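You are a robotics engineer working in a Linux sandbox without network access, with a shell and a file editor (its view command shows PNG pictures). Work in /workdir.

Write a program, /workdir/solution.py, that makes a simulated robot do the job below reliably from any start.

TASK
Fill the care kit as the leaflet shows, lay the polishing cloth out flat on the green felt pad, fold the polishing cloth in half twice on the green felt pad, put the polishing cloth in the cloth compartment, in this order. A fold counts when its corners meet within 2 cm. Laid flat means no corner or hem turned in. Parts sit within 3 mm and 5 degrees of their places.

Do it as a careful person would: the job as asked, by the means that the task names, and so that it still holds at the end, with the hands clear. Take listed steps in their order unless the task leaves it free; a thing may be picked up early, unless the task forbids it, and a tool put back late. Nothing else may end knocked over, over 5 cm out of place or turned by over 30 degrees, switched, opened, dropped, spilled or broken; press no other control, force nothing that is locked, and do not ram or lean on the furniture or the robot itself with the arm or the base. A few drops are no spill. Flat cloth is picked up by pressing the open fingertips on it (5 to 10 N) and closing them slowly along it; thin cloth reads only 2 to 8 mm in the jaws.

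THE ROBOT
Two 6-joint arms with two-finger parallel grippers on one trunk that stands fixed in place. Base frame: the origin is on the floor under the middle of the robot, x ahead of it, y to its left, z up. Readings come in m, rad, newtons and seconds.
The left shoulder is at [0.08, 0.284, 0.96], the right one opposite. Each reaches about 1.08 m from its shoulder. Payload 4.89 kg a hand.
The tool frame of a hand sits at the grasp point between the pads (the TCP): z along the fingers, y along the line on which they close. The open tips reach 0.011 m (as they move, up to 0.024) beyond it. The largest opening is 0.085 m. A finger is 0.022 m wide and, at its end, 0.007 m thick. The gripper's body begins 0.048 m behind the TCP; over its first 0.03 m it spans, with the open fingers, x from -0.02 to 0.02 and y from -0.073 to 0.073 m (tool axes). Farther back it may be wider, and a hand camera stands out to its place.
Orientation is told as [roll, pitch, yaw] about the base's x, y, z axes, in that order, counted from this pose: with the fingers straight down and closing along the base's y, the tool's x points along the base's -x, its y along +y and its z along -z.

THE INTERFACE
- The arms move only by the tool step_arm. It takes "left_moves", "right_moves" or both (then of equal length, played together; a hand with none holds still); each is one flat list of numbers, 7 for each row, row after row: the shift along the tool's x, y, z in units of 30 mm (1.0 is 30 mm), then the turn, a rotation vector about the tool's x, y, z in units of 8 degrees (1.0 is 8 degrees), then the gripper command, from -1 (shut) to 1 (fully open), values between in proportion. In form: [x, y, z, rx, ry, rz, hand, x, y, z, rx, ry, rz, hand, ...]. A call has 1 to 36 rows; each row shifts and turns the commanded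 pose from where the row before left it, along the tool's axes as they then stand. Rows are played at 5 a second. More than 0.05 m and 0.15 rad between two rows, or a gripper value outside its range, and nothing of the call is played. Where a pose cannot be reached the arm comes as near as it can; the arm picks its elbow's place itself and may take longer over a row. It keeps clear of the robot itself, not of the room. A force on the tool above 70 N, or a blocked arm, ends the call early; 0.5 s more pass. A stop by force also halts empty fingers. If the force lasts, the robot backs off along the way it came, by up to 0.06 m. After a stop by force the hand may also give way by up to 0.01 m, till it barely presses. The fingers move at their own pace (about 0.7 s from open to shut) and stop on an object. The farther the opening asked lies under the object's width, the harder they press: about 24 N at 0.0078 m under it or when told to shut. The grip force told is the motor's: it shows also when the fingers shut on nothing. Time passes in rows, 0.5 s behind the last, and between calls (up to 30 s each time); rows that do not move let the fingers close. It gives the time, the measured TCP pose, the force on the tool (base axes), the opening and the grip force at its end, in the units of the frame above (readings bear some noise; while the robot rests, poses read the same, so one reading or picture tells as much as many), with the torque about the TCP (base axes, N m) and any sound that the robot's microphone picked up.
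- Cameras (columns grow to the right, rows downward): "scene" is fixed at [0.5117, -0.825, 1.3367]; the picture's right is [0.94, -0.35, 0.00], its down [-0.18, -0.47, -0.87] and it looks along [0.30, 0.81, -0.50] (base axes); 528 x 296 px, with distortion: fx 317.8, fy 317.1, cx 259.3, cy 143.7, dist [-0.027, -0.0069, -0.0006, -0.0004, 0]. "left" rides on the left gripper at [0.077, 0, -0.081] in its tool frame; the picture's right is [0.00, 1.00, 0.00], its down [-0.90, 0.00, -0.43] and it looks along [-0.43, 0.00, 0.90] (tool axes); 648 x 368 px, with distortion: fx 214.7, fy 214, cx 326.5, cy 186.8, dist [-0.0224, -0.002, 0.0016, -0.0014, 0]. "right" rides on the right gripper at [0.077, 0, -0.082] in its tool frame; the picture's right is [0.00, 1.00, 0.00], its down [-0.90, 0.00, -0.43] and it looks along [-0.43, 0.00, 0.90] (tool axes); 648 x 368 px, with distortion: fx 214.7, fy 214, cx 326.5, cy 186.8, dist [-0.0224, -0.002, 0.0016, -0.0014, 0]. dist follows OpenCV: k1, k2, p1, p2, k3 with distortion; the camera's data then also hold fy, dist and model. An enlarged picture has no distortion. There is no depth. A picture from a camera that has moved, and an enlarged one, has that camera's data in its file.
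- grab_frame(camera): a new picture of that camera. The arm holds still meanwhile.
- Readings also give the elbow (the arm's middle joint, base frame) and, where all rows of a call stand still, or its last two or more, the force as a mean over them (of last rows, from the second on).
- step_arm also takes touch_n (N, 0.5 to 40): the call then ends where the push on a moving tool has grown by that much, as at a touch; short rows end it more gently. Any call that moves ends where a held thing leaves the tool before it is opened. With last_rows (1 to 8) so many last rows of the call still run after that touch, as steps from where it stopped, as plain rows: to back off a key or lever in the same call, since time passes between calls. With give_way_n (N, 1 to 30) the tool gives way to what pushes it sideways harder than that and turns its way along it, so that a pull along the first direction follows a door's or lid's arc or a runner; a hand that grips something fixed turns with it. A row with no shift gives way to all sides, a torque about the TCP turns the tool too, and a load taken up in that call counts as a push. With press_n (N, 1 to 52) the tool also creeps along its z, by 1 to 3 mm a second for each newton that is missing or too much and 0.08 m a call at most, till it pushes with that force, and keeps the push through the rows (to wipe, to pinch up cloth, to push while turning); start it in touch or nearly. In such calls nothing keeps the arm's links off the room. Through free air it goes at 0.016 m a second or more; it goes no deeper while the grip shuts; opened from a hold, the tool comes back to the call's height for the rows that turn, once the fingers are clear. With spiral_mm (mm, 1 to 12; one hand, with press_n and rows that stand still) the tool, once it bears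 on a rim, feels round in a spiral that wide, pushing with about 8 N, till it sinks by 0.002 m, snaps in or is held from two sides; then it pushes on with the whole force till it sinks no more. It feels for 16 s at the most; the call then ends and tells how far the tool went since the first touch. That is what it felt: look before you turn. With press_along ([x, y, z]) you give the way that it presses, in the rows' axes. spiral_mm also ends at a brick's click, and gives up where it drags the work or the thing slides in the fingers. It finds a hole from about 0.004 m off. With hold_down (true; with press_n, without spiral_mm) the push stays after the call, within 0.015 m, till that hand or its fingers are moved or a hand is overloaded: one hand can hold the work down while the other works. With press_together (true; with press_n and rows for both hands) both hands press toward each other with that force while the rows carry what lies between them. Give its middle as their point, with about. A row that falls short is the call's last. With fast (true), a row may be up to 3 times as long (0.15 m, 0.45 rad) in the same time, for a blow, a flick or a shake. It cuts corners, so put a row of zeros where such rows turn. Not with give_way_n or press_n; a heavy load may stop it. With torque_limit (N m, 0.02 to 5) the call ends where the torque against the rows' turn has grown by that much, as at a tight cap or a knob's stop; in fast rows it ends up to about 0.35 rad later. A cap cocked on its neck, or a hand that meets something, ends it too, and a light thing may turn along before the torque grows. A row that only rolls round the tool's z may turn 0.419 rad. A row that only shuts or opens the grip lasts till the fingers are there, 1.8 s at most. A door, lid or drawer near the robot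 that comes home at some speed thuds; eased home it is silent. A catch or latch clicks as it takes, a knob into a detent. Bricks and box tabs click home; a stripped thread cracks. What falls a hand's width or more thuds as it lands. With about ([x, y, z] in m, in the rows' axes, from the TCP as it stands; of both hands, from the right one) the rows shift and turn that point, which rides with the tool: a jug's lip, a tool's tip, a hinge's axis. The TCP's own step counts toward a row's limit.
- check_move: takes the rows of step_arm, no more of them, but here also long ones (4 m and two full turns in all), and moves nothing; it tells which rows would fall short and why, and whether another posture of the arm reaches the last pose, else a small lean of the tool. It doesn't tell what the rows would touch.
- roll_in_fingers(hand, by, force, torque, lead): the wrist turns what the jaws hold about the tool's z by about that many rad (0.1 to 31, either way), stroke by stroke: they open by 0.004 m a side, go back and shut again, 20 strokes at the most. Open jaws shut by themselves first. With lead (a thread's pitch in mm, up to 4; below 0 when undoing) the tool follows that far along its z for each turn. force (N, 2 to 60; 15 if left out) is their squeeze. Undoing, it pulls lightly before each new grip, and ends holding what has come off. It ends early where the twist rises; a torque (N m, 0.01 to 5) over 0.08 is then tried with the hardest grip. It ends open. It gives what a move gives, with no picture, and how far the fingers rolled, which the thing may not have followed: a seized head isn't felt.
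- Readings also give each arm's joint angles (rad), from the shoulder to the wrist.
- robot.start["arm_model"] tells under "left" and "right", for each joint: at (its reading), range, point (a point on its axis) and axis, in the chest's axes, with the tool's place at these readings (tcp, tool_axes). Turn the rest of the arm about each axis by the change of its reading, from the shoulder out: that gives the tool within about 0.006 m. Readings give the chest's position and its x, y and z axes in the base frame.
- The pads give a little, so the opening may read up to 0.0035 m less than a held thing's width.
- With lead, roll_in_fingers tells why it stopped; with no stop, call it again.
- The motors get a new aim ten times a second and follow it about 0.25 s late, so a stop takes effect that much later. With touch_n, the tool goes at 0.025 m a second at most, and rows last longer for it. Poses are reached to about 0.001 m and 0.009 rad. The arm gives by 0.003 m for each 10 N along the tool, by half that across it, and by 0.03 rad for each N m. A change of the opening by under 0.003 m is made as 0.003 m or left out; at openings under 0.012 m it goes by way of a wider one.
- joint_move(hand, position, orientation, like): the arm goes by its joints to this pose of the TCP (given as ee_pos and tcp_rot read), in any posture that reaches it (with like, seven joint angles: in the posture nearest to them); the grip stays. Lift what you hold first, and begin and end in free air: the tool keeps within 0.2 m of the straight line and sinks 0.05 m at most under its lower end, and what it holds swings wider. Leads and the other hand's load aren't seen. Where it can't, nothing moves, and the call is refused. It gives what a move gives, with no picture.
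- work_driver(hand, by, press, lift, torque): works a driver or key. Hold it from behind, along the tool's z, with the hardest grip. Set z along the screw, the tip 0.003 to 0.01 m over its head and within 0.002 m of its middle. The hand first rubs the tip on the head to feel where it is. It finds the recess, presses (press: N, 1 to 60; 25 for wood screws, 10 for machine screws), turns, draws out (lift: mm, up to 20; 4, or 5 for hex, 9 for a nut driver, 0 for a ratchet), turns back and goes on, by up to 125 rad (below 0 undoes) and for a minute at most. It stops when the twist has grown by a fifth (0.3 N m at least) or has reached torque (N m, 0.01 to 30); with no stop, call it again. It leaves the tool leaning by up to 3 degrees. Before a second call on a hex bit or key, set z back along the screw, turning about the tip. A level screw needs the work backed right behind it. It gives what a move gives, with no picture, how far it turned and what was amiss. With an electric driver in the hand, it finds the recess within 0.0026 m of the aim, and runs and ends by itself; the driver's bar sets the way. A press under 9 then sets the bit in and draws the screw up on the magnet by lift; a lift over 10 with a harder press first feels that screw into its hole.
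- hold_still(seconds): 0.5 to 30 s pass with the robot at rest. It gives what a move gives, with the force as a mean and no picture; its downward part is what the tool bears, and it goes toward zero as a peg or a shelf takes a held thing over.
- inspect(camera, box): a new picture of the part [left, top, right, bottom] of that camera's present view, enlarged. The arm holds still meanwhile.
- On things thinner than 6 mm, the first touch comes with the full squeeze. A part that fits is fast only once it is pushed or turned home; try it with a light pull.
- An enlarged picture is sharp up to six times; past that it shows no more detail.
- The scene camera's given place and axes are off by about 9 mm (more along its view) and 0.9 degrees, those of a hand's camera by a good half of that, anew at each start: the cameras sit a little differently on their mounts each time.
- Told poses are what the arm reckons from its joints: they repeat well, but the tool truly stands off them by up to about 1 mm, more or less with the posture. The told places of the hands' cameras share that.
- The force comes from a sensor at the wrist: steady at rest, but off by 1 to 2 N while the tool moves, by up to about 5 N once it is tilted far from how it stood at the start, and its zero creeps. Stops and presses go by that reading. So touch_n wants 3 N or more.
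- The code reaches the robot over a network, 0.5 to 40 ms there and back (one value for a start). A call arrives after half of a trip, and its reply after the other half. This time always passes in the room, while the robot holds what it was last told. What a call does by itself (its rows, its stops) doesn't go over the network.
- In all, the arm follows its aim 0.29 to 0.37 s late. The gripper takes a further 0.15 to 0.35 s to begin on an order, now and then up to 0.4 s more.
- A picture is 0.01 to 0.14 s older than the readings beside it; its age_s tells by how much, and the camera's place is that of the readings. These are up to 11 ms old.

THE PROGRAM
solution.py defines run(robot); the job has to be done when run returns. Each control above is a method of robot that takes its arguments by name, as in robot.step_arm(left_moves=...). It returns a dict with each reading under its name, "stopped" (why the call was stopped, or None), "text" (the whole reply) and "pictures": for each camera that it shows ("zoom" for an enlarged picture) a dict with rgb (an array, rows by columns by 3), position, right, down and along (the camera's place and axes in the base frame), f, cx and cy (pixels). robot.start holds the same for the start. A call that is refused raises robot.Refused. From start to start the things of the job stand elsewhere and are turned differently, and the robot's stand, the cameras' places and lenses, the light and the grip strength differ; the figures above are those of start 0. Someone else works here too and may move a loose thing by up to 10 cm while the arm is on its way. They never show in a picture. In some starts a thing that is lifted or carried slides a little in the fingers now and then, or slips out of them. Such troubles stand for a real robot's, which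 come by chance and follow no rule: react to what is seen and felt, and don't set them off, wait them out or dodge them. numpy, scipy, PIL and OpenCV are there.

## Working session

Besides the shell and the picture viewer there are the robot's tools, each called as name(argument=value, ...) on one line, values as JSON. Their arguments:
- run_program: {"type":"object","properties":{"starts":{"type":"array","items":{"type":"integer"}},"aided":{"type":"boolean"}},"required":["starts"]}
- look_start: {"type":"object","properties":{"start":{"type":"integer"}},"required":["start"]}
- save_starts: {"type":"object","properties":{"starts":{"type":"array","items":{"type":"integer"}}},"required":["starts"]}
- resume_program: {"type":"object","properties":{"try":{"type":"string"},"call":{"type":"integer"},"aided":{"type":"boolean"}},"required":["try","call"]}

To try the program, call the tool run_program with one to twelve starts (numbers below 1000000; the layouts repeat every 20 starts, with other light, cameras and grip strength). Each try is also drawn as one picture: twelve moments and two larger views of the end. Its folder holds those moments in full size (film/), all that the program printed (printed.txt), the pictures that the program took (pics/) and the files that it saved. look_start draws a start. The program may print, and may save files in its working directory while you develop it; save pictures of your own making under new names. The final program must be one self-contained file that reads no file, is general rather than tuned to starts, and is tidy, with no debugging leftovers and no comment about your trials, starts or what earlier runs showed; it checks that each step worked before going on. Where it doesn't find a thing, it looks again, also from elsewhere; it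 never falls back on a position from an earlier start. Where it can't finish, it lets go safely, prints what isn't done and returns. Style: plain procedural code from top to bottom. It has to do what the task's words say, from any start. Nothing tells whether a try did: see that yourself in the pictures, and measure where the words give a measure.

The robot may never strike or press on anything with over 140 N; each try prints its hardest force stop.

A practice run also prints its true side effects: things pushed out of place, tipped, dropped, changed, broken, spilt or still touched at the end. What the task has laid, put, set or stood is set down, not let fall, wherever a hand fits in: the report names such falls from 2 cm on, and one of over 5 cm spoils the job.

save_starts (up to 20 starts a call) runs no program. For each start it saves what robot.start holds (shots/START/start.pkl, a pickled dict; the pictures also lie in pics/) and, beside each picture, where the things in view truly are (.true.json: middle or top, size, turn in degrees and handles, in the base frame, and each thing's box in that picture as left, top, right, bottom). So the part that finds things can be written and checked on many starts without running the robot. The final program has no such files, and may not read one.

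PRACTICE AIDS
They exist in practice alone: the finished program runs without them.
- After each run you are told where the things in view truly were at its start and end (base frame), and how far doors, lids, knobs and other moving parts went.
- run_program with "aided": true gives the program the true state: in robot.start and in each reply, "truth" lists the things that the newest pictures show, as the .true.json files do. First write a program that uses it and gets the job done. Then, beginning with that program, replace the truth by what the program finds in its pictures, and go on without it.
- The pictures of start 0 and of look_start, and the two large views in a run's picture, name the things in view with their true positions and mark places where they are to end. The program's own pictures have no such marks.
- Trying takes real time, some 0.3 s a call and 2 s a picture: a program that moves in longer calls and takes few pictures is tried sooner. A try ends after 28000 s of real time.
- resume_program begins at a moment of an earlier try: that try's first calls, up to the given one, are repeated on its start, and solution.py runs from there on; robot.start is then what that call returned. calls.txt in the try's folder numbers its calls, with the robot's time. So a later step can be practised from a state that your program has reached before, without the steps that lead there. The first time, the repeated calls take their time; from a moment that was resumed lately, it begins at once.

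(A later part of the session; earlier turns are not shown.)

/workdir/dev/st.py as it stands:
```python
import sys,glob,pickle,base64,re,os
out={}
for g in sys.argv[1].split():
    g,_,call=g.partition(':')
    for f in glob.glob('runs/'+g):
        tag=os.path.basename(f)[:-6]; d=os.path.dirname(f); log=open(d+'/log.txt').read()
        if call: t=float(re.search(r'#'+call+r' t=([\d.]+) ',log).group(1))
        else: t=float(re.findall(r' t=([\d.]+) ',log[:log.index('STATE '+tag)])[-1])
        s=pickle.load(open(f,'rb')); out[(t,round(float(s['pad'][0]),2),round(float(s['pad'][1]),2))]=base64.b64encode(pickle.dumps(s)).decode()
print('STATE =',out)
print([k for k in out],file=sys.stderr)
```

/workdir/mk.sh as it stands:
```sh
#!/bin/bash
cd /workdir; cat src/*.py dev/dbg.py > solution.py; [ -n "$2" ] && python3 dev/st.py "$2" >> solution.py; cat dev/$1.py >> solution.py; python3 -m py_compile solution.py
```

View /workdir/v/a.png

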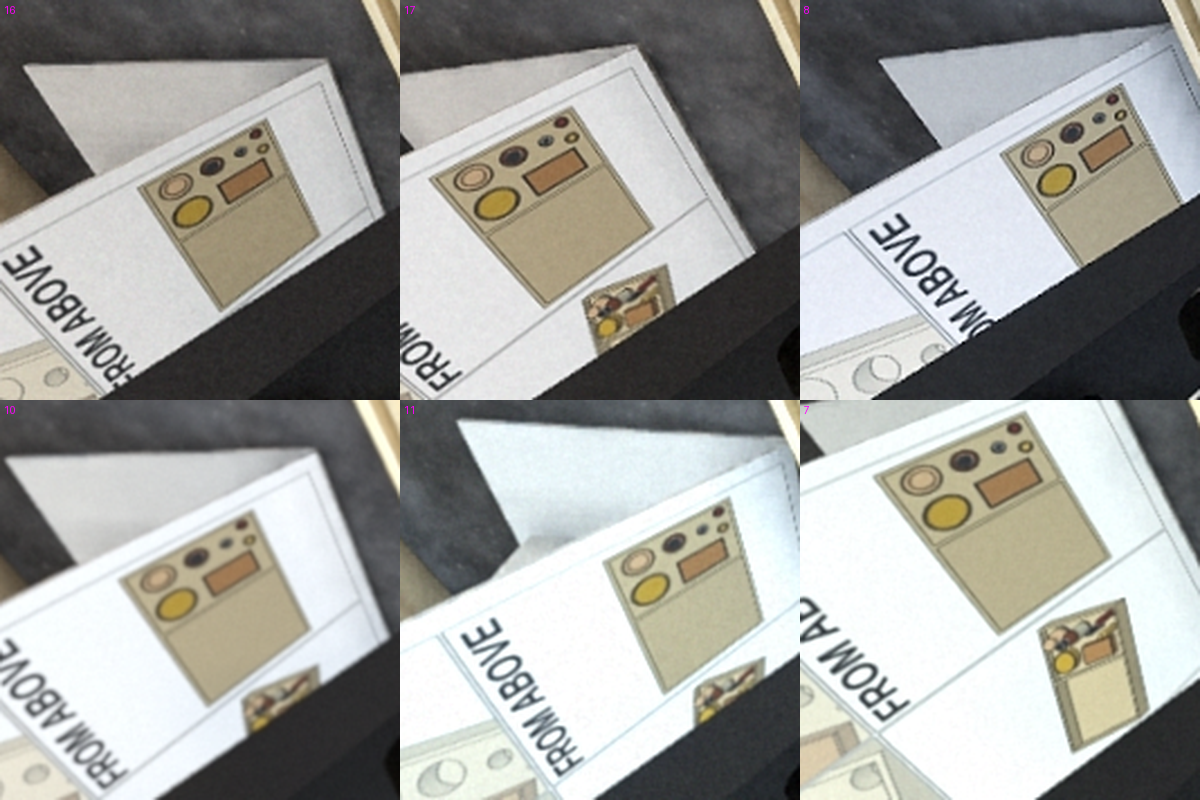

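```bash
cd /workdir && grep -H "left the tool" runs/*/log.txt | sed -E 's/runs\///; s/\/log.txt:/ /' | awk '{print $1,$2,$3,$4,$5}' | grep -v "move_load\|carry_part" | tail -40; echo; grep -H "left the tool" runs/*/log.txt | wc -l; ls -d runs/*/log.txt | wc -l; grep -H "Stopped" runs/1[0-3]*/printed.txt | sed -E 's/runs\///; s/\/printed.txt:/ /' | cut -c1-130
```

```text
036_start9 #54 t=107.6 l q=[0.874,
038_start0 #26 t=73.6 fold_once l
038_start0 #26 t=73.6 fold_once r
047_start41 #63 t=149.7 park r
051_start43 #52 t=117.1 fold_once/carry l
051_start43 #52 t=117.1 fold_once/carry r
052_start3 #34 t=147.2 l q=[0.917,
052_start3 #70 t=203.0 l q=[0.7544,
052_start3 #79 t=220.4 l q=[0.66,
078_start106 #182 t=334.6 stow_cloth/lay_in_compartment r
098_start142 #7 t=285.1 pinch l
098_start142 #7 t=285.1 pinch r
122_start356 #196 t=371.9 work_jaws/follow_hem l
122_start356 #196 t=371.9 work_jaws/follow_hem r
124_start403 #153 t=286.8 pinch_middles/pinch l
124_start403 #153 t=286.8 pinch_middles/pinch r
126_start419 #81 t=122.9 carry/<genexpr> r
126_start419 #147 t=225.3 search_for/stand_up r
126_start424 #124 t=203.9 search_for/stand_up r
126_start430 #124 t=202.2 search_for/stand_up r
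127_start437 #333 t=549.5 pinch_middles/pinch l
127_start437 #333 t=549.5 pinch_middles/pinch r
134_start453 #59 t=130.8 pinch_middles/pinch l
134_start453 #59 t=130.8 pinch_middles/pinch r
136_start472 #161 t=306.4 work_jaws/follow_hem l
136_start472 #161 t=306.4 work_jaws/follow_hem r

51
281
103_start139 Stopped, as the cork block could not be packed. Not done: fill the care kit; lay the cloth out flat; fold the cloth t
103_start311 Stopped, as the wax tin could not be packed. Not done: fill the care kit; lay the cloth out flat; fold the cloth twic
108_start311 Stopped, as the black wax stick could not be packed. Not done: fill the care kit; lay the cloth out flat; fold the cl
108_start339 Stopped, as the cloth does not lie within its compartment. Not done: put the cloth in its compartment.
117_start350 Stopped, as the cloth could not be pinched. Not done: fold the cloth twice; put the cloth in its compartment.
117_start351 Stopped, as the cloth does not lie flat. Not done: lay the cloth out flat; fold the cloth twice; put the cloth in its
122_start350 Stopped, as the second fold is not neat. Not done: fold the cloth twice; put the cloth in its compartment.
122_start355 Stopped, as the cloth does not lie flat. Not done: lay the cloth out flat; fold the cloth twice; put the cloth in its
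123_start379 Stopped, as the cloth does not lie within its compartment. Not done: put the cloth in its compartment.
123_start397 Stopped, as the cloth does not lie within its compartment. Not done: put the cloth in its compartment.
123_start402 Stopped, as the cloth does not lie within its compartment. Not done: put the cloth in its compartment.
124_start414 Stopped, as the cork block could not be packed. Not done: fill the care kit; lay the cloth out flat; fold the cloth t
124_start415 Stopped, as the black wax stick could not be packed. Not done: fill the care kit; lay the cloth out flat; fold the cl
126_start420 Stopped, as the cloth does not lie flat. Not done: lay the cloth out flat; fold the cloth twice; put the cloth in its
126_start421 Stopped, as the cloth does not lie flat. Not done: lay the cloth out flat; fold the cloth twice; put the cloth in its
```

```bash
cd /workdir && cat dev/r_c.py | tail -20 && ./mk.sh r_c
```

```text
hook('grasp_crease', lambda o, *a: log('   = crease', o, opening('right')))
def _neat(o, points, along, length, width):
    sides = (np.ptp(points @ along), np.ptp(points @ leftward(along))); tag = 'strip' if length > 0.2 else 'packet'
    keep(tag); log('   =', tag, o, r3(sides, 3), round(area(points) / np.prod(sides), 3), seen('polishing cloth') and (seen('polishing cloth')['top_z'], short()))
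hook('is_neat', _neat)
hook('overhang_at', lambda o, *a: log('   = slid', '   = unpin', round(o, 3), S['robot'].r.start.get('truth') and short(peek(box=(60, 70, 330, 230)))))
hook('lies_in_compartment', lambda o: log('   = end', o, seen('polishing cloth') and short()))
def _ironed(o, hand, *way, **k):
    if k.get('press_n') and len(way) == 2: look('right', here('right')[:3], 0.16)
hook('unpin_packet', lambda *a: log('   = unpin', opening('right'), short(peek(box=(60, 70, 330, 230)))))
def report():
    for l in open('log.txt'):
        l = l.rstrip()
        if l.startswith(('   !', 'hook', '   = kit', '   = strip', '   = packet', '   = slid', '   = unpin', '   = end')) or l.startswith('   =') and 'False' in l: print(l.strip()[:150].replace('np.float64', ''))
        elif 'stopped in' in l and 'as was asked' not in l or 'left the tool' in l or ('TOUCH' in l or 'as was asked' in l) and ('pick_part' in l or 'drag' in l): print('!', l[:45], l[l.find(' w='):][:70])
    print(round(S['now']['t']), round(time.time() - D['t0']))
_run = run
def run(robot):
    try: _run(Spy(robot))
    finally: report()
```

run_program(starts=[479,480,481,482,483,484,485,486,487,488,489,490], aided=true)

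```text
start 479: the program ran to its end; ended at 261 s after 126 calls; force stops 0; side effects: none; picture: runs/137_start479/film.png
truly, at the start (base frame, m): cork block middle [0.748, -0.152, 0.755], turned -114.0 degrees; wax tin middle [0.676, -0.061, 0.756], turned -94.0 degrees; wax brush middle [0.672, -0.253, 0.77], turned 28.0 degrees; oil bottle middle [0.756, -0.291, 0.786], turned 53.0 degrees; yellow wax stick middle [0.814, -0.483, 0.771], turned 130.0 degrees; red wax stick middle [0.735, -0.043, 0.771], turned 24.0 degrees; black wax stick middle [0.811, -0.436, 0.771], turned -11.0 degrees; polishing cloth middle [0.932, 0.45, 0.757], its own corners [[0.825, 0.445, 0.742], [0.858, 0.377, 0.748], [1.022, 0.483, 0.741], [0.915, 0.553, 0.741]], 28% lying open; green felt pad top [0.845, 0.165, 0.743], turned -90.0 degrees; cloth compartment top [0.912, -0.15, 0.746], turned -90.0 degrees
truly, at the end (base frame, m): cork block middle [0.748, -0.152, 0.755], turned -114.0 degrees; wax tin middle [0.676, -0.061, 0.756], turned -94.0 degrees; wax brush middle [0.672, -0.253, 0.77], turned 28.0 degrees; oil bottle middle [0.756, -0.291, 0.786], turned 53.0 degrees; yellow wax stick middle [0.814, -0.483, 0.771], turned 130.0 degrees; red wax stick middle [0.735, -0.043, 0.771], turned 24.0 degrees; black wax stick middle [0.811, -0.436, 0.771], turned -11.0 degrees; polishing cloth middle [0.917, -0.15, 0.749], its own corners [[0.84, -0.082, 0.747], [0.843, -0.086, 0.754], [0.857, -0.076, 0.747], [0.846, -0.085, 0.747]], 26% lying open; green felt pad top [0.845, 0.165, 0.743], turned -90.0 degrees; cloth compartment top [0.912, -0.15, 0.746], turned -90.0 degrees; care kit tray middle [0.912, -0.22, 0.757], turned -90.0 degrees
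The job is done.
= strip True [0.272, 0.151] 0.962 (0.762, [[1, 1, 1], [0, 2, 8], [-292, 0, -14], 'max', 8])
= packet True [0.153, 0.154] 0.921 (0.757, [[0, 2, 1], [1, 0, -1], [0, -4, 2], 'max', 5])
= slid    = unpin 0.013 [[0, 1, 1], [3, -3, -1], [-2, -3, 2], 'max', 5]
= unpin 0.0023 [[0, 2, 1], [4, -4, -1], [-2, -3, 2], 'max', 6]
= unpin 0.004 [[0, 1, 1], [4, -4, -1], [-2, -2, 2], 'max', 6]
= end True [[-3, 4, -7], [-11, -9, 0], [10, 4, -4], 'max', 19]
261 581

start 480: the program ran to its end; ended at 256 s after 113 calls; force stops 0; side effects: none; picture: runs/137_start480/film.png
truly, at the start (base frame, m): cork block middle [0.742, -0.123, 0.755], turned 178.0 degrees; wax tin middle [0.687, -0.008, 0.756], turned -85.0 degrees; wax brush middle [0.757, -0.22, 0.77], turned -63.0 degrees; oil bottle middle [0.757, -0.307, 0.786], turned -105.0 degrees; yellow wax stick middle [0.7, -0.277, 0.771], turned -88.0 degrees; red wax stick middle [0.686, -0.15, 0.771], turned 168.0 degrees; black wax stick middle [0.776, -0.425, 0.771], turned 149.0 degrees; polishing cloth middle [0.948, 0.533, 0.757], its own corners [[0.846, 0.575, 0.741], [0.845, 0.498, 0.75], [1.034, 0.529, 0.741], [0.968, 0.628, 0.742]], 30% lying open; green felt pad top [0.845, 0.215, 0.743], turned -90.0 degrees; cloth compartment top [0.912, -0.1, 0.746], turned -90.0 degrees
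truly, at the end (base frame, m): cork block middle [0.742, -0.123, 0.755], turned 178.0 degrees; wax tin middle [0.687, -0.008, 0.756], turned -85.0 degrees; wax brush middle [0.757, -0.22, 0.77], turned -63.0 degrees; oil bottle middle [0.757, -0.307, 0.786], turned -105.0 degrees; yellow wax stick middle [0.7, -0.277, 0.771], turned -88.0 degrees; red wax stick middle [0.686, -0.15, 0.771], turned 168.0 degrees; black wax stick middle [0.776, -0.425, 0.771], turned 149.0 degrees; polishing cloth middle [0.917, -0.099, 0.749], its own corners [[0.839, -0.033, 0.749], [0.842, -0.037, 0.751], [0.857, -0.025, 0.747], [0.848, -0.03, 0.747]], 27% lying open; green felt pad top [0.845, 0.215, 0.743], turned -90.0 degrees; cloth compartment top [0.912, -0.1, 0.746], turned -90.0 degrees; care kit tray middle [0.912, -0.17, 0.757], turned -90.0 degrees
The job is done.
= strip True [0.271, 0.151] 0.972 (0.757, [[0, 5, 0], [-3, 5, 5], [-292, -13, -16], 'max', 8])
= packet True [0.152, 0.15] 0.962 (0.755, [[-1, 4, 0], [1, 2, -1], [2, -4, 2], 'max', 8])
= slid    = unpin 0.011 [[0, 4, 0], [6, -2, 0], [0, -2, 2], 'max', 6]
= unpin 0.0028 [[-1, 4, 0], [7, -2, 0], [0, -2, 2], 'max', 7]
= end True [[-3, 4, -2], [-9, -5, 0], [12, 8, -3], 'max', 20]
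256 516

start 481: the program ran to its end; ended at 272 s after 130 calls; force stops 0; side effects: none; picture: runs/137_start481/film.png
truly, at the start (base frame, m): cork block middle [0.743, -0.076, 0.755], turned -88.0 degrees; wax tin middle [0.747, -0.001, 0.756], turned 93.0 degrees; wax brush middle [0.668, -0.162, 0.77], turned -174.0 degrees; oil bottle middle [0.734, -0.317, 0.786], turned 154.0 degrees; yellow wax stick middle [0.839, -0.391, 0.771], turned 150.0 degrees; red wax stick middle [0.675, -0.275, 0.771], turned -86.0 degrees; black wax stick middle [0.673, -0.094, 0.771], turned -63.0 degrees; polishing cloth middle [0.89, 0.503, 0.758], its own corners [[0.814, 0.563, 0.756], [0.79, 0.495, 0.749], [0.984, 0.458, 0.741], [0.955, 0.592, 0.741]], 27% lying open; green felt pad top [0.845, 0.215, 0.743], turned -90.0 degrees; cloth compartment top [0.912, -0.1, 0.746], turned -90.0 degrees
truly, at the end (base frame, m): cork block middle [0.743, -0.076, 0.755], turned -88.0 degrees; wax tin middle [0.747, -0.001, 0.756], turned 93.0 degrees; wax brush middle [0.668, -0.162, 0.77], turned -174.0 degrees; oil bottle middle [0.734, -0.317, 0.786], turned 154.0 degrees; yellow wax stick middle [0.839, -0.391, 0.771], turned 150.0 degrees; red wax stick middle [0.675, -0.275, 0.771], turned -86.0 degrees; black wax stick middle [0.673, -0.094, 0.771], turned -63.0 degrees; polishing cloth middle [0.917, -0.099, 0.749], its own corners [[0.846, -0.025, 0.747], [0.847, -0.032, 0.75], [0.856, -0.03, 0.747], [0.842, -0.035, 0.747]], 27% lying open; green felt pad top [0.845, 0.215, 0.743], turned -90.0 degrees; cloth compartment top [0.912, -0.1, 0.746], turned -90.0 degrees; care kit tray middle [0.912, -0.17, 0.757], turned -90.0 degrees
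The job is done.
= strip True [0.27, 0.151] 0.975 (0.757, [[-3, 10, 6], [-4, 10, 4], [-292, -8, -19], 'max', 12])
= packet True [0.149, 0.154] 0.943 (0.765, [[-3, 9, 0], [7, 3, -2], [7, -2, 1], 'max', 13])
= slid    = unpin 0.011 [[-2, 8, 0], [15, -1, -1], [0, -2, 2], 'max', 15]
= unpin 0.0019 [[-2, 8, 0], [11, -1, -1], [2, -2, 2], 'max', 11]
= unpin 0.0032 [[-2, 8, 0], [10, -2, -1], [1, -3, 2], 'max', 11]
= end True [[-1, 7, -3], [-14, -5, 0], [2, -4, -2], 'max', 15]
272 564

start 482: the program ran to its end; ended at 243 s after 113 calls; force stops 0; side effects: none; picture: runs/137_start482/film.png
truly, at the start (base frame, m): cork block middle [0.752, -0.131, 0.755], turned -90.0 degrees; wax tin middle [0.757, -0.05, 0.756], turned -58.0 degrees; wax brush middle [0.75, -0.31, 0.77], turned 153.0 degrees; oil bottle middle [0.671, -0.067, 0.786], turned -131.0 degrees; yellow wax stick middle [0.691, -0.425, 0.771], turned 44.0 degrees; red wax stick middle [0.732, -0.386, 0.771], turned -48.0 degrees; black wax stick middle [0.677, -0.156, 0.771], turned 173.0 degrees; polishing cloth middle [0.911, 0.526, 0.759], its own corners [[0.82, 0.546, 0.746], [0.834, 0.468, 0.756], [0.999, 0.542, 0.741], [0.943, 0.636, 0.741]], 26% lying open; green felt pad top [0.845, 0.165, 0.743], turned -90.0 degrees; cloth compartment top [0.912, -0.15, 0.746], turned -90.0 degrees
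truly, at the end (base frame, m): cork block middle [0.752, -0.131, 0.755], turned -90.0 degrees; wax tin middle [0.757, -0.05, 0.756], turned -58.0 degrees; wax brush middle [0.75, -0.31, 0.77], turned 153.0 degrees; oil bottle middle [0.671, -0.067, 0.786], turned -131.0 degrees; yellow wax stick middle [0.691, -0.425, 0.771], turned 44.0 degrees; red wax stick middle [0.732, -0.386, 0.771], turned -48.0 degrees; black wax stick middle [0.677, -0.156, 0.771], turned 173.0 degrees; polishing cloth middle [0.917, -0.148, 0.749], its own corners [[0.842, -0.081, 0.747], [0.842, -0.086, 0.749], [0.856, -0.073, 0.747], [0.844, -0.082, 0.747]], 27% lying open; green felt pad top [0.845, 0.165, 0.743], turned -90.0 degrees; cloth compartment top [0.912, -0.15, 0.746], turned -90.0 degrees; care kit tray middle [0.912, -0.22, 0.757], turned -90.0 degrees
The job is done.
= strip True [0.274, 0.15] 0.979 (0.756, [[-2, 2, 4], [-3, 3, 7], [-294, -8, -14], 'max', 8])
= packet True [0.151, 0.15] 0.959 (0.754, [[-2, 2, 1], [1, 1, -1], [-2, 2, 2], 'max', 5])
= slid    = unpin 0.011 [[-2, 2, 1], [7, -4, -1], [-4, 3, 2], 'max', 10]
= unpin 0.0028 [[-2, 2, 1], [7, -3, -1], [-4, 4, 2], 'max', 10]
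= end True [[0, 5, -2], [-12, -9, 0], [8, 6, -1], 'max', 19]
243 526

start 483: the program ran to its end; ended at 249 s after 113 calls; force stops 0; side effects: none; picture: runs/137_start483/film.png
truly, at the start (base frame, m): cork block middle [0.653, -0.134, 0.755], turned -90.0 degrees; wax tin middle [0.653, -0.056, 0.756], turned 169.0 degrees; wax brush middle [0.694, -0.377, 0.77], turned 8.0 degrees; oil bottle middle [0.668, -0.221, 0.786], turned -110.0 degrees; yellow wax stick middle [0.636, -0.363, 0.771], turned -131.0 degrees; red wax stick middle [0.735, -0.537, 0.771], turned -172.0 degrees; black wax stick middle [0.673, -0.459, 0.771], turned -133.0 degrees; polishing cloth middle [0.787, 0.511, 0.757], its own corners [[0.694, 0.546, 0.741], [0.695, 0.467, 0.749], [0.872, 0.515, 0.741], [0.86, 0.607, 0.743]], 28% lying open; green felt pad top [0.795, 0.165, 0.743], turned -90.0 degrees; cloth compartment top [0.862, -0.15, 0.746], turned -90.0 degrees; care kit tray middle [0.862, -0.22, 0.757], turned -90.0 degrees
truly, at the end (base frame, m): cork block middle [0.653, -0.134, 0.755], turned -90.0 degrees; wax tin middle [0.653, -0.056, 0.756], turned 169.0 degrees; wax brush middle [0.694, -0.377, 0.77], turned 8.0 degrees; oil bottle middle [0.668, -0.221, 0.786], turned -110.0 degrees; yellow wax stick middle [0.636, -0.363, 0.771], turned -131.0 degrees; red wax stick middle [0.735, -0.537, 0.771], turned -172.0 degrees; black wax stick middle [0.673, -0.459, 0.771], turned -133.0 degrees; polishing cloth middle [0.865, -0.149, 0.749], its own corners [[0.79, -0.08, 0.748], [0.794, -0.085, 0.759], [0.803, -0.075, 0.747], [0.794, -0.082, 0.747]], 26% lying open; green felt pad top [0.795, 0.165, 0.743], turned -90.0 degrees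; cloth compartment top [0.862, -0.15, 0.746], turned -90.0 degrees; care kit tray middle [0.862, -0.22, 0.757], turned -90.0 degrees
The job is done.
= strip True [0.269, 0.15] 0.985 (0.755, [[-1, 6, 0], [-6, -2, 6], [-292, -1, -14], 'max', 9])
= packet True [0.147, 0.15] 0.978 (0.755, [[-1, 5, 0], [2, -1, -4], [-4, 0, 4], 'max', 8])
= slid    = unpin 0.012 [[-1, 6, 0], [5, -4, -2], [-3, 1, 2], 'max', 9]
= unpin 0.0031 [[-1, 6, 0], [5, -4, -2], [-3, 1, 2], 'max', 9]
= end True [[-4, 5, -11], [-9, -7, 0], [6, 4, -6], 'max', 18]
249 565

start 484: the program ran to its end; ended at 245 s after 112 calls; force stops 0; side effects: none; picture: runs/137_start484/film.png
truly, at the start (base frame, m): cork block middle [0.689, -0.104, 0.755], turned -93.0 degrees; wax tin middle [0.712, -0.344, 0.756], turned 77.0 degrees; wax brush middle [0.627, -0.329, 0.77], turned -93.0 degrees; oil bottle middle [0.614, -0.265, 0.786], turned -2.0 degrees; yellow wax stick middle [0.714, -0.506, 0.771], turned -4.0 degrees; red wax stick middle [0.717, -0.262, 0.771], turned 30.0 degrees; black wax stick middle [0.898, -0.501, 0.771], turned -16.0 degrees; polishing cloth middle [0.872, 0.437, 0.757], its own corners [[0.802, 0.449, 0.741], [0.786, 0.382, 0.749], [0.955, 0.456, 0.741], [0.882, 0.538, 0.741]], 25% lying open; green felt pad top [0.795, 0.115, 0.743], turned -90.0 degrees; cloth compartment top [0.862, -0.2, 0.746], turned -90.0 degrees; care kit tray middle [0.862, -0.27, 0.757], turned -90.0 degrees
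truly, at the end (base frame, m): cork block middle [0.689, -0.104, 0.755], turned -93.0 degrees; wax tin middle [0.712, -0.344, 0.756], turned 77.0 degrees; wax brush middle [0.627, -0.329, 0.77], turned -93.0 degrees; oil bottle middle [0.614, -0.265, 0.786], turned -2.0 degrees; yellow wax stick middle [0.714, -0.506, 0.771], turned -4.0 degrees; red wax stick middle [0.717, -0.262, 0.771], turned 30.0 degrees; black wax stick middle [0.898, -0.501, 0.771], turned -16.0 degrees; polishing cloth middle [0.864, -0.196, 0.749], its own corners [[0.79, -0.128, 0.747], [0.792, -0.131, 0.751], [0.802, -0.122, 0.747], [0.794, -0.127, 0.747]], 26% lying open; green felt pad top [0.795, 0.115, 0.743], turned -90.0 degrees; cloth compartment top [0.862, -0.2, 0.746], turned -90.0 degrees; care kit tray middle [0.862, -0.27, 0.757], turned -90.0 degrees
The job is done.
= strip True [0.273, 0.151] 0.984 (0.756, [[0, 4, 2], [-3, 2, 8], [-294, -6, -12], 'max', 9])
= packet True [0.152, 0.151] 0.96 (0.755, [[-1, 3, 0], [2, 1, -1], [0, 1, 2], 'max', 4])
= slid    = unpin 0.009 [[-1, 3, 0], [5, -2, -1], [-1, 2, 2], 'max', 7]
= unpin 0.0036 [[-2, 2, 0], [5, -3, -1], [0, 2, 2], 'max', 7]
= end True [[-2, 3, -4], [-8, -5, 0], [7, 5, -2], 'max', 14]
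245 542

start 485: the program ran to its end; ended at 287 s after 122 calls; force stops 0; side effects: none; picture: runs/137_start485/film.png
truly, at the start (base frame, m): cork block middle [0.66, -0.166, 0.755], turned 94.0 degrees; wax tin middle [0.7, -0.092, 0.756], turned -87.0 degrees; wax brush middle [0.716, -0.259, 0.77], turned -115.0 degrees; oil bottle middle [0.668, -0.332, 0.786], turned 10.0 degrees; yellow wax stick middle [0.65, -0.481, 0.771], turned 3.0 degrees; red wax stick middle [0.663, -0.244, 0.771], turned 84.0 degrees; black wax stick middle [0.647, -0.393, 0.771], turned 97.0 degrees; polishing cloth middle [0.795, 0.476, 0.756], its own corners [[0.686, 0.485, 0.741], [0.709, 0.412, 0.75], [0.871, 0.496, 0.741], [0.841, 0.581, 0.741]], 29% lying open; green felt pad top [0.795, 0.115, 0.743], turned -90.0 degrees; cloth compartment top [0.862, -0.2, 0.746], turned -90.0 degrees; care kit tray middle [0.862, -0.27, 0.757], turned -90.0 degrees
truly, at the end (base frame, m): cork block middle [0.66, -0.166, 0.755], turned 94.0 degrees; wax tin middle [0.7, -0.092, 0.756], turned -87.0 degrees; wax brush middle [0.716, -0.259, 0.77], turned -115.0 degrees; oil bottle middle [0.668, -0.332, 0.786], turned 10.0 degrees; yellow wax stick middle [0.65, -0.481, 0.771], turned 3.0 degrees; red wax stick middle [0.663, -0.244, 0.771], turned 84.0 degrees; black wax stick middle [0.647, -0.393, 0.771], turned 97.0 degrees; polishing cloth middle [0.864, -0.198, 0.749], its own corners [[0.802, -0.126, 0.747], [0.793, -0.129, 0.753], [0.79, -0.127, 0.748], [0.795, -0.13, 0.747]], 25% lying open; green felt pad top [0.795, 0.115, 0.743], turned -90.0 degrees; cloth compartment top [0.862, -0.2, 0.746], turned -90.0 degrees; care kit tray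 middle [0.862, -0.27, 0.757], turned -90.0 degrees
The job is done.
= strip True [0.272, 0.15] 0.983 (0.756, [[-1, 5, 0], [0, 4, 4], [-294, -4, -9], 'max', 6])
= packet True [0.145, 0.151] 0.973 (0.756, [[-2, 4, 0], [2, 2, 0], [-6, 0, 4], 'max', 9])
= slid    = unpin 0.011 [[-1, 4, 0], [3, -1, -1], [-6, 2, 4], 'max', 11]
= unpin 0.0033 [[-1, 4, 0], [3, 0, -1], [-6, 3, 4], 'max', 11]
= end True [[-3, 2, -5], [-7, -4, 0], [7, 0, -4], 'max', 12]
287 661

start 486: the program ran to its end; ended at 253 s after 111 calls; force stops 0; side effects: none; picture: runs/137_start486/film.png
truly, at the start (base frame, m): cork block middle [0.671, -0.163, 0.755], turned -71.0 degrees; wax tin middle [0.676, -0.055, 0.756], turned -82.0 degrees; wax brush middle [0.715, -0.524, 0.77], turned -51.0 degrees; oil bottle middle [0.717, -0.283, 0.786], turned 118.0 degrees; yellow wax stick middle [0.636, -0.459, 0.771], turned 116.0 degrees; red wax stick middle [0.653, -0.281, 0.771], turned -88.0 degrees; black wax stick middle [0.652, -0.358, 0.771], turned -99.0 degrees; polishing cloth middle [0.813, 0.548, 0.755], its own corners [[0.731, 0.549, 0.741], [0.729, 0.48, 0.75], [0.919, 0.574, 0.741], [0.802, 0.639, 0.741]], 29% lying open; green felt pad top [0.795, 0.165, 0.743], turned -90.0 degrees; cloth compartment top [0.862, -0.15, 0.746], turned -90.0 degrees
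truly, at the end (base frame, m): cork block middle [0.671, -0.163, 0.755], turned -71.0 degrees; wax tin middle [0.676, -0.055, 0.756], turned -82.0 degrees; wax brush middle [0.715, -0.524, 0.77], turned -51.0 degrees; oil bottle middle [0.717, -0.283, 0.786], turned 118.0 degrees; yellow wax stick middle [0.636, -0.459, 0.771], turned 116.0 degrees; red wax stick middle [0.653, -0.281, 0.771], turned -88.0 degrees; black wax stick middle [0.652, -0.358, 0.771], turned -99.0 degrees; polishing cloth middle [0.862, -0.152, 0.749], its own corners [[0.787, -0.085, 0.747], [0.79, -0.09, 0.759], [0.798, -0.08, 0.747], [0.79, -0.084, 0.747]], 26% lying open; green felt pad top [0.795, 0.165, 0.743], turned -90.0 degrees; cloth compartment top [0.862, -0.15, 0.746], turned -90.0 degrees; care kit tray middle [0.862, -0.22, 0.757], turned -90.0 degrees
The job is done.
= strip True [0.274, 0.151] 0.978 (0.755, [[-1, 5, 1], [-4, 0, 7], [-294, 0, -11], 'max', 8])
= packet True [0.15, 0.152] 0.962 (0.757, [[-1, 3, 1], [3, -1, -1], [6, 3, 2], 'max', 8])
= slid    = unpin 0.011 [[0, 4, 1], [8, -4, 0], [-1, 4, 2], 'max', 10]
= unpin 0.0041 [[-1, 4, 1], [7, -4, 0], [-1, 4, 2], 'max', 10]
= end True [[-3, 5, -12], [-8, -4, 0], [6, 6, -6], 'max', 18]
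253 547

start 487: the program ran to its end; ended at 265 s after 131 calls; force stops 0; side effects: none; picture: runs/137_start487/film.png
truly, at the start (base frame, m): cork block middle [0.669, -0.192, 0.755], turned 106.0 degrees; wax tin middle [0.67, -0.067, 0.756], turned -107.0 degrees; wax brush middle [0.696, -0.291, 0.77], turned -3.0 degrees; oil bottle middle [0.779, -0.436, 0.786], turned -110.0 degrees; yellow wax stick middle [0.691, -0.342, 0.771], turned -128.0 degrees; red wax stick middle [0.73, -0.413, 0.771], turned 91.0 degrees; black wax stick middle [0.66, -0.5, 0.771], turned 45.0 degrees; polishing cloth middle [0.806, 0.419, 0.756], its own corners [[0.698, 0.436, 0.747], [0.721, 0.362, 0.749], [0.902, 0.429, 0.741], [0.87, 0.509, 0.741]], 29% lying open; green felt pad top [0.795, 0.165, 0.743], turned -90.0 degrees; cloth compartment top [0.862, -0.15, 0.746], turned -90.0 degrees; care kit tray middle [0.862, -0.22, 0.757], turned -90.0 degrees
truly, at the end (base frame, m): cork block middle [0.669, -0.192, 0.755], turned 106.0 degrees; wax tin middle [0.67, -0.067, 0.756], turned -107.0 degrees; wax brush middle [0.696, -0.291, 0.77], turned -3.0 degrees; oil bottle middle [0.779, -0.436, 0.786], turned -110.0 degrees; yellow wax stick middle [0.691, -0.342, 0.771], turned -128.0 degrees; red wax stick middle [0.73, -0.413, 0.771], turned 91.0 degrees; black wax stick middle [0.66, -0.5, 0.771], turned 45.0 degrees; polishing cloth middle [0.89, -0.155, 0.751], its own corners [[0.816, -0.081, 0.747], [0.807, -0.089, 0.748], [0.868, -0.088, 0.747], [0.823, -0.094, 0.747]], 26% lying open; green felt pad top [0.795, 0.165, 0.743], turned -90.0 degrees; cloth compartment top [0.862, -0.15, 0.746], turned -90.0 degrees;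 care kit tray middle [0.862, -0.22, 0.757], turned -90.0 degrees
Stopped: the cloth does not lie within its compartment. Not done: put the cloth in its compartment.
= strip True [0.267, 0.149] 0.993 (0.758, [[4, 5, 0], [-2, 9, 9], [-292, -7, -14], 'max', 13])
= packet True [0.15, 0.151] 0.958 (0.759, [[3, 5, 1], [1, 7, -1], [0, -7, 2], 'max', 13])
= slid    = unpin 0.006 [[3, 4, 1], [5, 0, -2], [-1, -3, 2], 'max', 7]
= slid    = unpin 0.015 [[2, 4, 1], [6, 0, -1], [-2, -2, 2], 'max', 7]
= unpin 0.0023 [[3, 5, 1], [9, -2, -1], [-4, -2, 2], 'max', 11]
= unpin 0.0039 [[2, 5, 1], [9, -4, -2], [-8, -2, 2], 'max', 14]
= end False [[9, 8, -1], [-45, -6, 0], [34, -6, 0], 'max', 61]
265 611

start 488: the program ran to its end; ended at 240 s after 112 calls; force stops 0; side effects: none; picture: runs/137_start488/film.png
truly, at the start (base frame, m): cork block middle [0.735, -0.18, 0.755], turned 99.0 degrees; wax tin middle [0.702, -0.076, 0.756], turned 173.0 degrees; wax brush middle [0.838, -0.513, 0.77], turned -90.0 degrees; oil bottle middle [0.725, -0.264, 0.786], turned 82.0 degrees; yellow wax stick middle [0.784, -0.277, 0.771], turned -104.0 degrees; red wax stick middle [0.683, -0.375, 0.771], turned 87.0 degrees; black wax stick middle [0.84, -0.419, 0.771], turned 63.0 degrees; polishing cloth middle [0.831, 0.504, 0.756], its own corners [[0.73, 0.5, 0.741], [0.766, 0.43, 0.749], [0.912, 0.546, 0.741], [0.797, 0.59, 0.741]], 26% lying open; green felt pad top [0.845, 0.165, 0.743], turned -90.0 degrees; cloth compartment top [0.912, -0.15, 0.746], turned -90.0 degrees; care kit tray middle [0.912, -0.22, 0.757], turned -90.0 degrees
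truly, at the end (base frame, m): cork block middle [0.735, -0.18, 0.755], turned 99.0 degrees; wax tin middle [0.702, -0.076, 0.756], turned 173.0 degrees; wax brush middle [0.838, -0.513, 0.77], turned -90.0 degrees; oil bottle middle [0.725, -0.264, 0.786], turned 82.0 degrees; yellow wax stick middle [0.784, -0.277, 0.771], turned -104.0 degrees; red wax stick middle [0.683, -0.375, 0.771], turned 87.0 degrees; black wax stick middle [0.84, -0.419, 0.771], turned 63.0 degrees; polishing cloth middle [0.914, -0.147, 0.749], its own corners [[0.839, -0.079, 0.747], [0.844, -0.08, 0.751], [0.852, -0.073, 0.747], [0.842, -0.082, 0.747]], 26% lying open; green felt pad top [0.845, 0.165, 0.743], turned -90.0 degrees; cloth compartment top [0.912, -0.15, 0.746], turned -90.0 degrees; care kit tray middle [0.912, -0.22, 0.757], turned -90.0 degrees
The job is done.
= strip True [0.274, 0.15] 0.978 (0.753, [[1, 1, 1], [-3, -2, 7], [-292, -4, -11], 'max', 8])
= packet True [0.153, 0.15] 0.952 (0.754, [[1, 1, 1], [3, -2, -2], [3, 2, 2], 'max', 5])
= slid    = unpin 0.011 [[1, 1, 1], [7, -4, -1], [0, 2, 2], 'max', 8]
= unpin 0.004 [[0, 1, 1], [7, -4, -1], [0, 2, 2], 'max', 8]
= end True [[-5, 1, -4], [-10, -9, 0], [6, 2, -2], 'max', 14]
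240 532

start 489: the program ran to its end; ended at 254 s after 113 calls; force stops 0; side effects: none; picture: runs/137_start489/film.png
truly, at the start (base frame, m): cork block middle [0.683, -0.308, 0.755], turned -81.0 degrees; wax tin middle [0.653, -0.19, 0.756], turned -100.0 degrees; wax brush middle [0.663, -0.402, 0.77], turned 107.0 degrees; oil bottle middle [0.722, -0.177, 0.786], turned -174.0 degrees; yellow wax stick middle [0.704, -0.62, 0.771], turned 46.0 degrees; red wax stick middle [0.72, -0.231, 0.771], turned -95.0 degrees; black wax stick middle [0.698, -0.547, 0.771], turned -170.0 degrees; polishing cloth middle [0.758, 0.36, 0.756], its own corners [[0.655, 0.396, 0.743], [0.665, 0.324, 0.751], [0.855, 0.336, 0.741], [0.802, 0.464, 0.741]], 30% lying open; green felt pad top [0.795, 0.065, 0.743], turned -90.0 degrees; cloth compartment top [0.862, -0.25, 0.746], turned -90.0 degrees; care kit tray middle [0.862, -0.32, 0.757], turned -90.0 degrees
truly, at the end (base frame, m): cork block middle [0.683, -0.308, 0.755], turned -81.0 degrees; wax tin middle [0.653, -0.19, 0.756], turned -100.0 degrees; wax brush middle [0.663, -0.402, 0.77], turned 107.0 degrees; oil bottle middle [0.722, -0.177, 0.786], turned -174.0 degrees; yellow wax stick middle [0.704, -0.62, 0.771], turned 46.0 degrees; red wax stick middle [0.74, -0.197, 0.749], turned -30.0 degrees; black wax stick middle [0.698, -0.547, 0.771], turned -170.0 degrees; polishing cloth middle [0.865, -0.249, 0.749], its own corners [[0.789, -0.181, 0.747], [0.793, -0.184, 0.749], [0.803, -0.177, 0.747], [0.792, -0.184, 0.747]], 25% lying open; green felt pad top [0.795, 0.065, 0.743], turned -90.0 degrees; cloth compartment top [0.862, -0.25, 0.746], turned -90.0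 degrees; care kit tray middle [0.862, -0.32, 0.757], turned -90.0 degrees
The job is done.
= strip True [0.272, 0.151] 0.986 (0.755, [[-2, 9, 3], [-6, -2, 7], [-292, 4, -12], 'max', 10])
= packet True [0.151, 0.153] 0.945 (0.755, [[-2, 8, 0], [7, -4, -2], [0, 3, 2], 'max', 10])
= slid    = unpin 0.011 [[-3, 8, 0], [10, -6, -2], [0, 4, 2], 'max', 13]
= unpin 0.0036 [[-3, 8, 0], [8, -6, -2], [0, 4, 2], 'max', 13]
= end True [[-4, 3, -2], [-11, -7, 0], [6, 2, -1], 'max', 15]
254 543

start 490: the program ran to its end; ended at 238 s after 113 calls; force stops 0; side effects: none; picture: runs/137_start490/film.png
truly, at the start (base frame, m): cork block middle [0.698, -0.188, 0.755], turned -95.0 degrees; wax tin middle [0.645, -0.095, 0.756], turned -58.0 degrees; wax brush middle [0.684, -0.551, 0.77], turned -96.0 degrees; oil bottle middle [0.675, -0.259, 0.786], turned -121.0 degrees; yellow wax stick middle [0.71, -0.388, 0.771], turned -129.0 degrees; red wax stick middle [0.71, -0.329, 0.771], turned -61.0 degrees; black wax stick middle [0.617, -0.228, 0.771], turned 140.0 degrees; polishing cloth middle [0.843, 0.473, 0.758], its own corners [[0.76, 0.499, 0.742], [0.764, 0.425, 0.755], [0.949, 0.477, 0.741], [0.847, 0.566, 0.741]], 26% lying open; green felt pad top [0.795, 0.115, 0.743], turned -90.0 degrees; cloth compartment top [0.862, -0.2, 0.746], turned -90.0 degrees; care kit tray middle [0.862, -0.27, 0.757], turned -90.0 degrees
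truly, at the end (base frame, m): cork block middle [0.698, -0.188, 0.755], turned -95.0 degrees; wax tin middle [0.645, -0.095, 0.756], turned -58.0 degrees; wax brush middle [0.684, -0.551, 0.77], turned -96.0 degrees; oil bottle middle [0.675, -0.259, 0.786], turned -121.0 degrees; yellow wax stick middle [0.71, -0.388, 0.771], turned -129.0 degrees; red wax stick middle [0.71, -0.329, 0.771], turned -61.0 degrees; black wax stick middle [0.617, -0.228, 0.771], turned 140.0 degrees; polishing cloth middle [0.867, -0.198, 0.749], its own corners [[0.79, -0.134, 0.749], [0.794, -0.135, 0.75], [0.807, -0.122, 0.747], [0.797, -0.13, 0.747]], 27% lying open; green felt pad top [0.795, 0.115, 0.743], turned -90.0 degrees; cloth compartment top [0.862, -0.2, 0.746], turned -90.0 degrees; care kit tray middle [0.862, -0.27, 0.757], turned -90.0 degrees
The job is done.
= strip True [0.268, 0.151] 0.979 (0.754, [[1, 4, 0], [-4, -1, 5], [-290, -2, -16], 'max', 6])
= packet True [0.15, 0.15] 0.962 (0.755, [[0, 4, 1], [2, -1, 0], [0, 0, 2], 'max', 4])
= slid    = unpin 0.014 [[0, 4, 1], [6, -4, 0], [-1, 0, 2], 'max', 7]
= unpin 0.0032 [[0, 3, 1], [6, -4, 0], [-1, 0, 2], 'max', 7]
= end True [[-4, 1, -1], [-10, -8, 0], [10, 8, -2], 'max', 21]
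238 508
```

```bash
cd /workdir; ls runs/137_start487/*.pkl | tail -8; ls runs/137_start490/*.pkl | tail -4; tail -32 runs/137_start487/log.txt | cut -c1-170; cat dev/mp.py; grep -n "def short" -A12 dev/dbg.py; grep -n "def peek" -A8 dev/dbg.py; head -12 dev/r_c.py
```

```text
runs/137_start487/016_far_hem.pkl
runs/137_start487/017_look_down.pkl
runs/137_start487/018_far_hem.pkl
runs/137_start487/019_look_down.pkl
runs/137_start487/020_look_down.pkl
runs/137_start487/021_overhang_at.pkl
runs/137_start487/022_overhang_at.pkl
runs/137_start487/023_look_down.pkl
runs/137_start490/019_look_down.pkl
runs/137_start490/020_look_down.pkl
runs/137_start490/021_overhang_at.pkl
runs/137_start490/022_look_down.pkl
   cloth ([[0.721, 0.183, 0.745], [0.719, 0.179, 0.744], [0.715, 0.179, 0.747], [0.721, 0.179, 0.746]], 0.755, 0.25) [3, 4, 5, 5, 6, 7]
   = slid    = unpin 0.015 [[2, 4, 1], [6, 0, -1], [-2, -2, 2], 'max', 7]
#106 t=215.3 take_packet/grasp_crease r q=[0.5777, 0.1137, 0.7392, -1.5744, 1.194, -0.0017] F=[-1.5, -0.5, -0.6] w=0.0481  
#107 t=219.8 grasp_crease/pin_packet l q=[0.6219, 0.1196, 0.7583, -1.573, 0.002, 0.005] F=[0.2, 0.1, 0.5] w=0.0  
#108 t=221.7 grasp_crease/pin_packet l q=[0.6373, 0.1197, 0.7466, -1.573, -0.0, -0.004] F=[-0.1, -0.3, 0.4] w=0.0  
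#109 t=222.7 grasp_crease/pin_packet l q=[0.6373, 0.1194, 0.7459, -1.573, -0.0, -0.004] F=[-1.2, 0.0, 4.1] w=0.0  
#110 t=223.6 take_packet/grasp_crease r q=[0.5937, 0.1143, 0.7393, -1.571, 1.205, -0.0002] F=[-0.8, -0.4, -0.2] w=0.0481  
#111 t=225.9 grasp_crease/work_jaws r q=[0.5862, 0.1133, 0.7432, -1.5758, 1.205, -0.0008] F=[2.5, -0.1, 3.1] w=0.0028  
#112 t=227.3 grasp_crease/unpin_packet l q=[0.677, 0.1793, 0.8442, -1.573, -0.0, -0.005] F=[-0.4, -0.4, -0.2] w=0.0  
   = unpin 0.0023 [[3, 5, 1], [9, -2, -1], [-4, -2, 2], 'max', 11]
#114 t=228.8 take_packet/grasp_crease r q=[0.5692, 0.1138, 0.7409, -1.5724, 1.197, 0.0007] F=[-0.7, -0.3, -0.6] w=0.0023  
#115 t=230.7 grasp_crease/work_jaws r q=[0.5782, 0.1142, 0.7391, -1.5649, 1.196, -0.0045] F=[-1.1, -0.4, -0.8] w=0.0481  
#116 t=232.1 grasp_crease/pin_packet l q=[0.6221, 0.119, 0.7604, -1.573, 0.0, 0.007] F=[0.1, -0.1, 0.4] w=0.0  
#117 t=234.0 grasp_crease/pin_packet l q=[0.6383, 0.1193, 0.7462, -1.564, -0.002, -0.004] F=[-0.4, 0.1, 0.9] w=0.0  
#118 t=235.1 grasp_crease/pin_packet l q=[0.6382, 0.1191, 0.7458, -1.564, -0.002, -0.004] F=[-1.5, -0.2, 4.2] w=0.0  
#119 t=235.9 take_packet/grasp_crease r q=[0.5936, 0.1141, 0.7394, -1.571, 1.197, -0.0002] F=[-1.0, -0.4, -0.9] w=0.0481  
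#120 t=239.0 grasp_crease/work_jaws r q=[0.5837, 0.1142, 0.7433, -1.5725, 1.215, 0.0044] F=[-3.8, -0.9, 3.8] w=0.0039  
#121 t=240.5 grasp_crease/unpin_packet l q=[0.6783, 0.179, 0.8443, -1.564, -0.002, -0.005] F=[0.1, -0.5, -0.1] w=0.0  
   = unpin 0.0039 [[2, 5, 1], [9, -4, -2], [-8, -2, 2], 'max', 14]
   = crease 0.022 0.0039
#123 t=244.0 stow_cloth/park l q=[0.5937, 0.5266, 0.9897, -0.002, -0.0, -0.003] F=[0.4, -0.1, -0.4] w=0.0  
#124 t=249.8 stow_cloth/lay_in_compartment r q=[0.6955, -0.1494, 0.9225, -1.5745, 0.487, 0.0003] F=[-0.7, -0.5, -0.8] w=0.0037  
#125 t=252.5 stow_cloth/lay_in_compartment r q=[0.7832, -0.1505, 0.8656, -1.576, 0.404, -0.0021] F=[-1.0, -0.7, -0.7] w=0.0037  
#126 t=255.6 stow_cloth/lay_in_compartment r q=[0.9062, -0.1505, 0.7651, -1.5782, 0.199, 0.0005] F=[-1.6, 0.6, 2.7] w=0.0037  
#127 t=258.4 stow_cloth/lay_in_compartment r q=[0.9138, -0.1509, 0.8631, -1.5782, 0.201, 0.0005] F=[-0.3, -0.6, -0.7] w=0.0216  
#128 t=261.7 view_tray/look_down r q=[0.8747, -0.1495, 0.9285, -0.0, 0.0, -0.004] F=[-0.4, 0.0, 0.1] w=0.0  
#129 PIC 023_look_down right
   tray True [0.8626, -0.2205, 0.739, -0.0036] [('cork block', [0.669, -0.192, 0.755], 106.0), ('wax tin', [0.67, -0.067, 0.756], -107.0), ('wax brush', [0.696, -0.291, 0
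   cloth ([[0.816, -0.081, 0.747], [0.807, -0.089, 0.748], [0.868, -0.088, 0.747], [0.823, -0.094, 0.747]], 0.776, 0.26) [12, 15, 17, 45, 52, 61]
   = end False [[9, 8, -1], [-45, -6, 0], [34, -6, 0], 'max', 61]
#130 t=262.9 leave/park l q=[0.593, 0.5265, 0.9888, 0.003, -0.0, 0.002] F=[0.2, 0.0, -0.1] w=0.0  
#131 t=265.4 leave/park r q=[0.5933, -0.3348, 0.9893, -0.002, 0.003, -0.002] F=[-0.3, -0.3, -0.4] w=0.0  
import cv2,numpy as np,sys,glob,pickle
# usage: mp.py cols width glob...   (pkl pictures, turned upright)
cols=int(sys.argv[1]); W=int(sys.argv[2]); ims=[]
for g in sys.argv[3:]:
    for f in sorted(glob.glob('runs/'+g+'.pkl')):
        im=np.ascontiguousarray(pickle.load(open(f,'rb'))['rgb'][::-1,::-1,::-1]); h,w=im.shape[:2]
        im=cv2.resize(im,(W,int(W*368/648)),interpolation=cv2.INTER_AREA); cv2.putText(im,f[5:-4].replace('_start',' '),(3,12),0,0.4,(255,0,255)); ims.append(im)
while len(ims)%cols: ims.append(ims[0]*0)
cv2.imwrite('v/a.png',np.vstack([np.hstack(ims[i:i+cols]) for i in range(0,len(ims),cols)]))
91:def short(t=None):
92-    d = signed(t); return [[int(v) for v in d[k]] for k in ('far', 'near', 'flap')] + ['max', max(d['gaps']) if max(d['gaps']) < 200 else d['gaps'][1]]
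93-def side(tag, at, size=0.1):
94-    pic = look('left', at, size)
95-hook('fit_lying', lambda o, pic, n, pl: log('   ! lying', n, r3(o[0], 3), round(o[1], 2), seen(n) and seen(n)['centre']))
96-hook('stand_up', lambda o, n, *a: log('   ! stand_up', n, o))
97-hook('stray_lump', lambda o, pics, n, *a: log('   ! lump', n, len(o) and (r3(o.mean(0), 3), r3(np.ptp(o, axis=0), 3)), D['truth'].get(n, {}).get('centre')))
98-hook('stray_grasp', lambda o, *a: log('   ! grasp', o and (r3(o[0], 3), round(o[1], 3))))
99-hook('fetch_stray', lambda o, *a: log('   ! fetch', o))
67:def peek(cam='scene', box=(100, 90, 300, 210), tag=None):
68-    r = S['robot'].r.inspect(camera=cam, box=list(box)); D['calls'] += 1
69-    if tag: D['n'] += 1; pickle.dump(dict(rgb=r['pictures']['zoom']['rgb'][::-1,::-1]), open(f"{D['n']:03d}_spy_{tag}.pkl", 'wb'))
70-    return {t['name']: t for t in r.get('truth') or []}.get('polishing cloth')
71-def gaps(t):
72-    c = np.array(t['own_corners']); d = np.linalg.norm(c[:, None] - c, axis=-1) * 1000
73-    return sorted(np.round(d[np.triu_indices(4, 1)]).astype(int).tolist())
74-def order():
75-    c = np.array(seen('polishing cloth')['own_corners']); m = c.mean(0)
fill_kit = lambda: keep('kit')
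def _held(name, grasp):
    t = seen(name)
    if t:
        e = (vec(*t['centre']) - held_place(name, grasp)[:3] - height_of(name) / 2 * UP) * 1000
        log('   held', name, r3(e, 1), t.get('yaw'))
        if np.abs(e).max() > 3: log('   ! held', name, r3(e, 1))
_seat = seat_part
def seat_part(name, grasp, probes):
    _held(name, grasp); D['probes'] = 0; ok = _seat(name, grasp, probes)
    D.setdefault('pr', []).append(D['probes'])
    if not ok: log('   ! seat failed', name)
```

```bash
cd /workdir && python3 dev/mp.py 3 430 '137_start487/02[0-3]*' '137_start490/022*' '137_start480/022*' '137_start485/02[4-9]_look*' '137_start483/022*' '137_start482/022*'; grep -h "= crease" runs/13[467]_start*/log.txt | awk '{printf "%s/%s ", substr($3,1,5), $4}'
```

```text
0.007/0.0036 0.007/0.0032 0.007/0.0027 0.007/0.0028 0.007/0.0029 0.022/0.0036 0.022/0.0028 0.007/0.0036 0.007/0.0029 0.007/0.0032 0.007/0.0032 0.006/0.0029 0.007/0.0029 0.007/0.0031 0.006/0.0036 0.006/0.0032 0.007/0.0032 0.007/0.004 0.007/0.0036 0.007/0.0033 0.006/0.0032 0.007/0.0036 0.007/0.0044 0.007/0.0027 0.022/0.004 0.007/0.0028 0.022/0.0032 0.007/0.0028 0.007/0.0031 0.006/0.0036 0.007/0.0033 0.007/0.0041 0.022/0.0039 0.007/0.004 0.007/0.0036 0.007/0.0032 
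```

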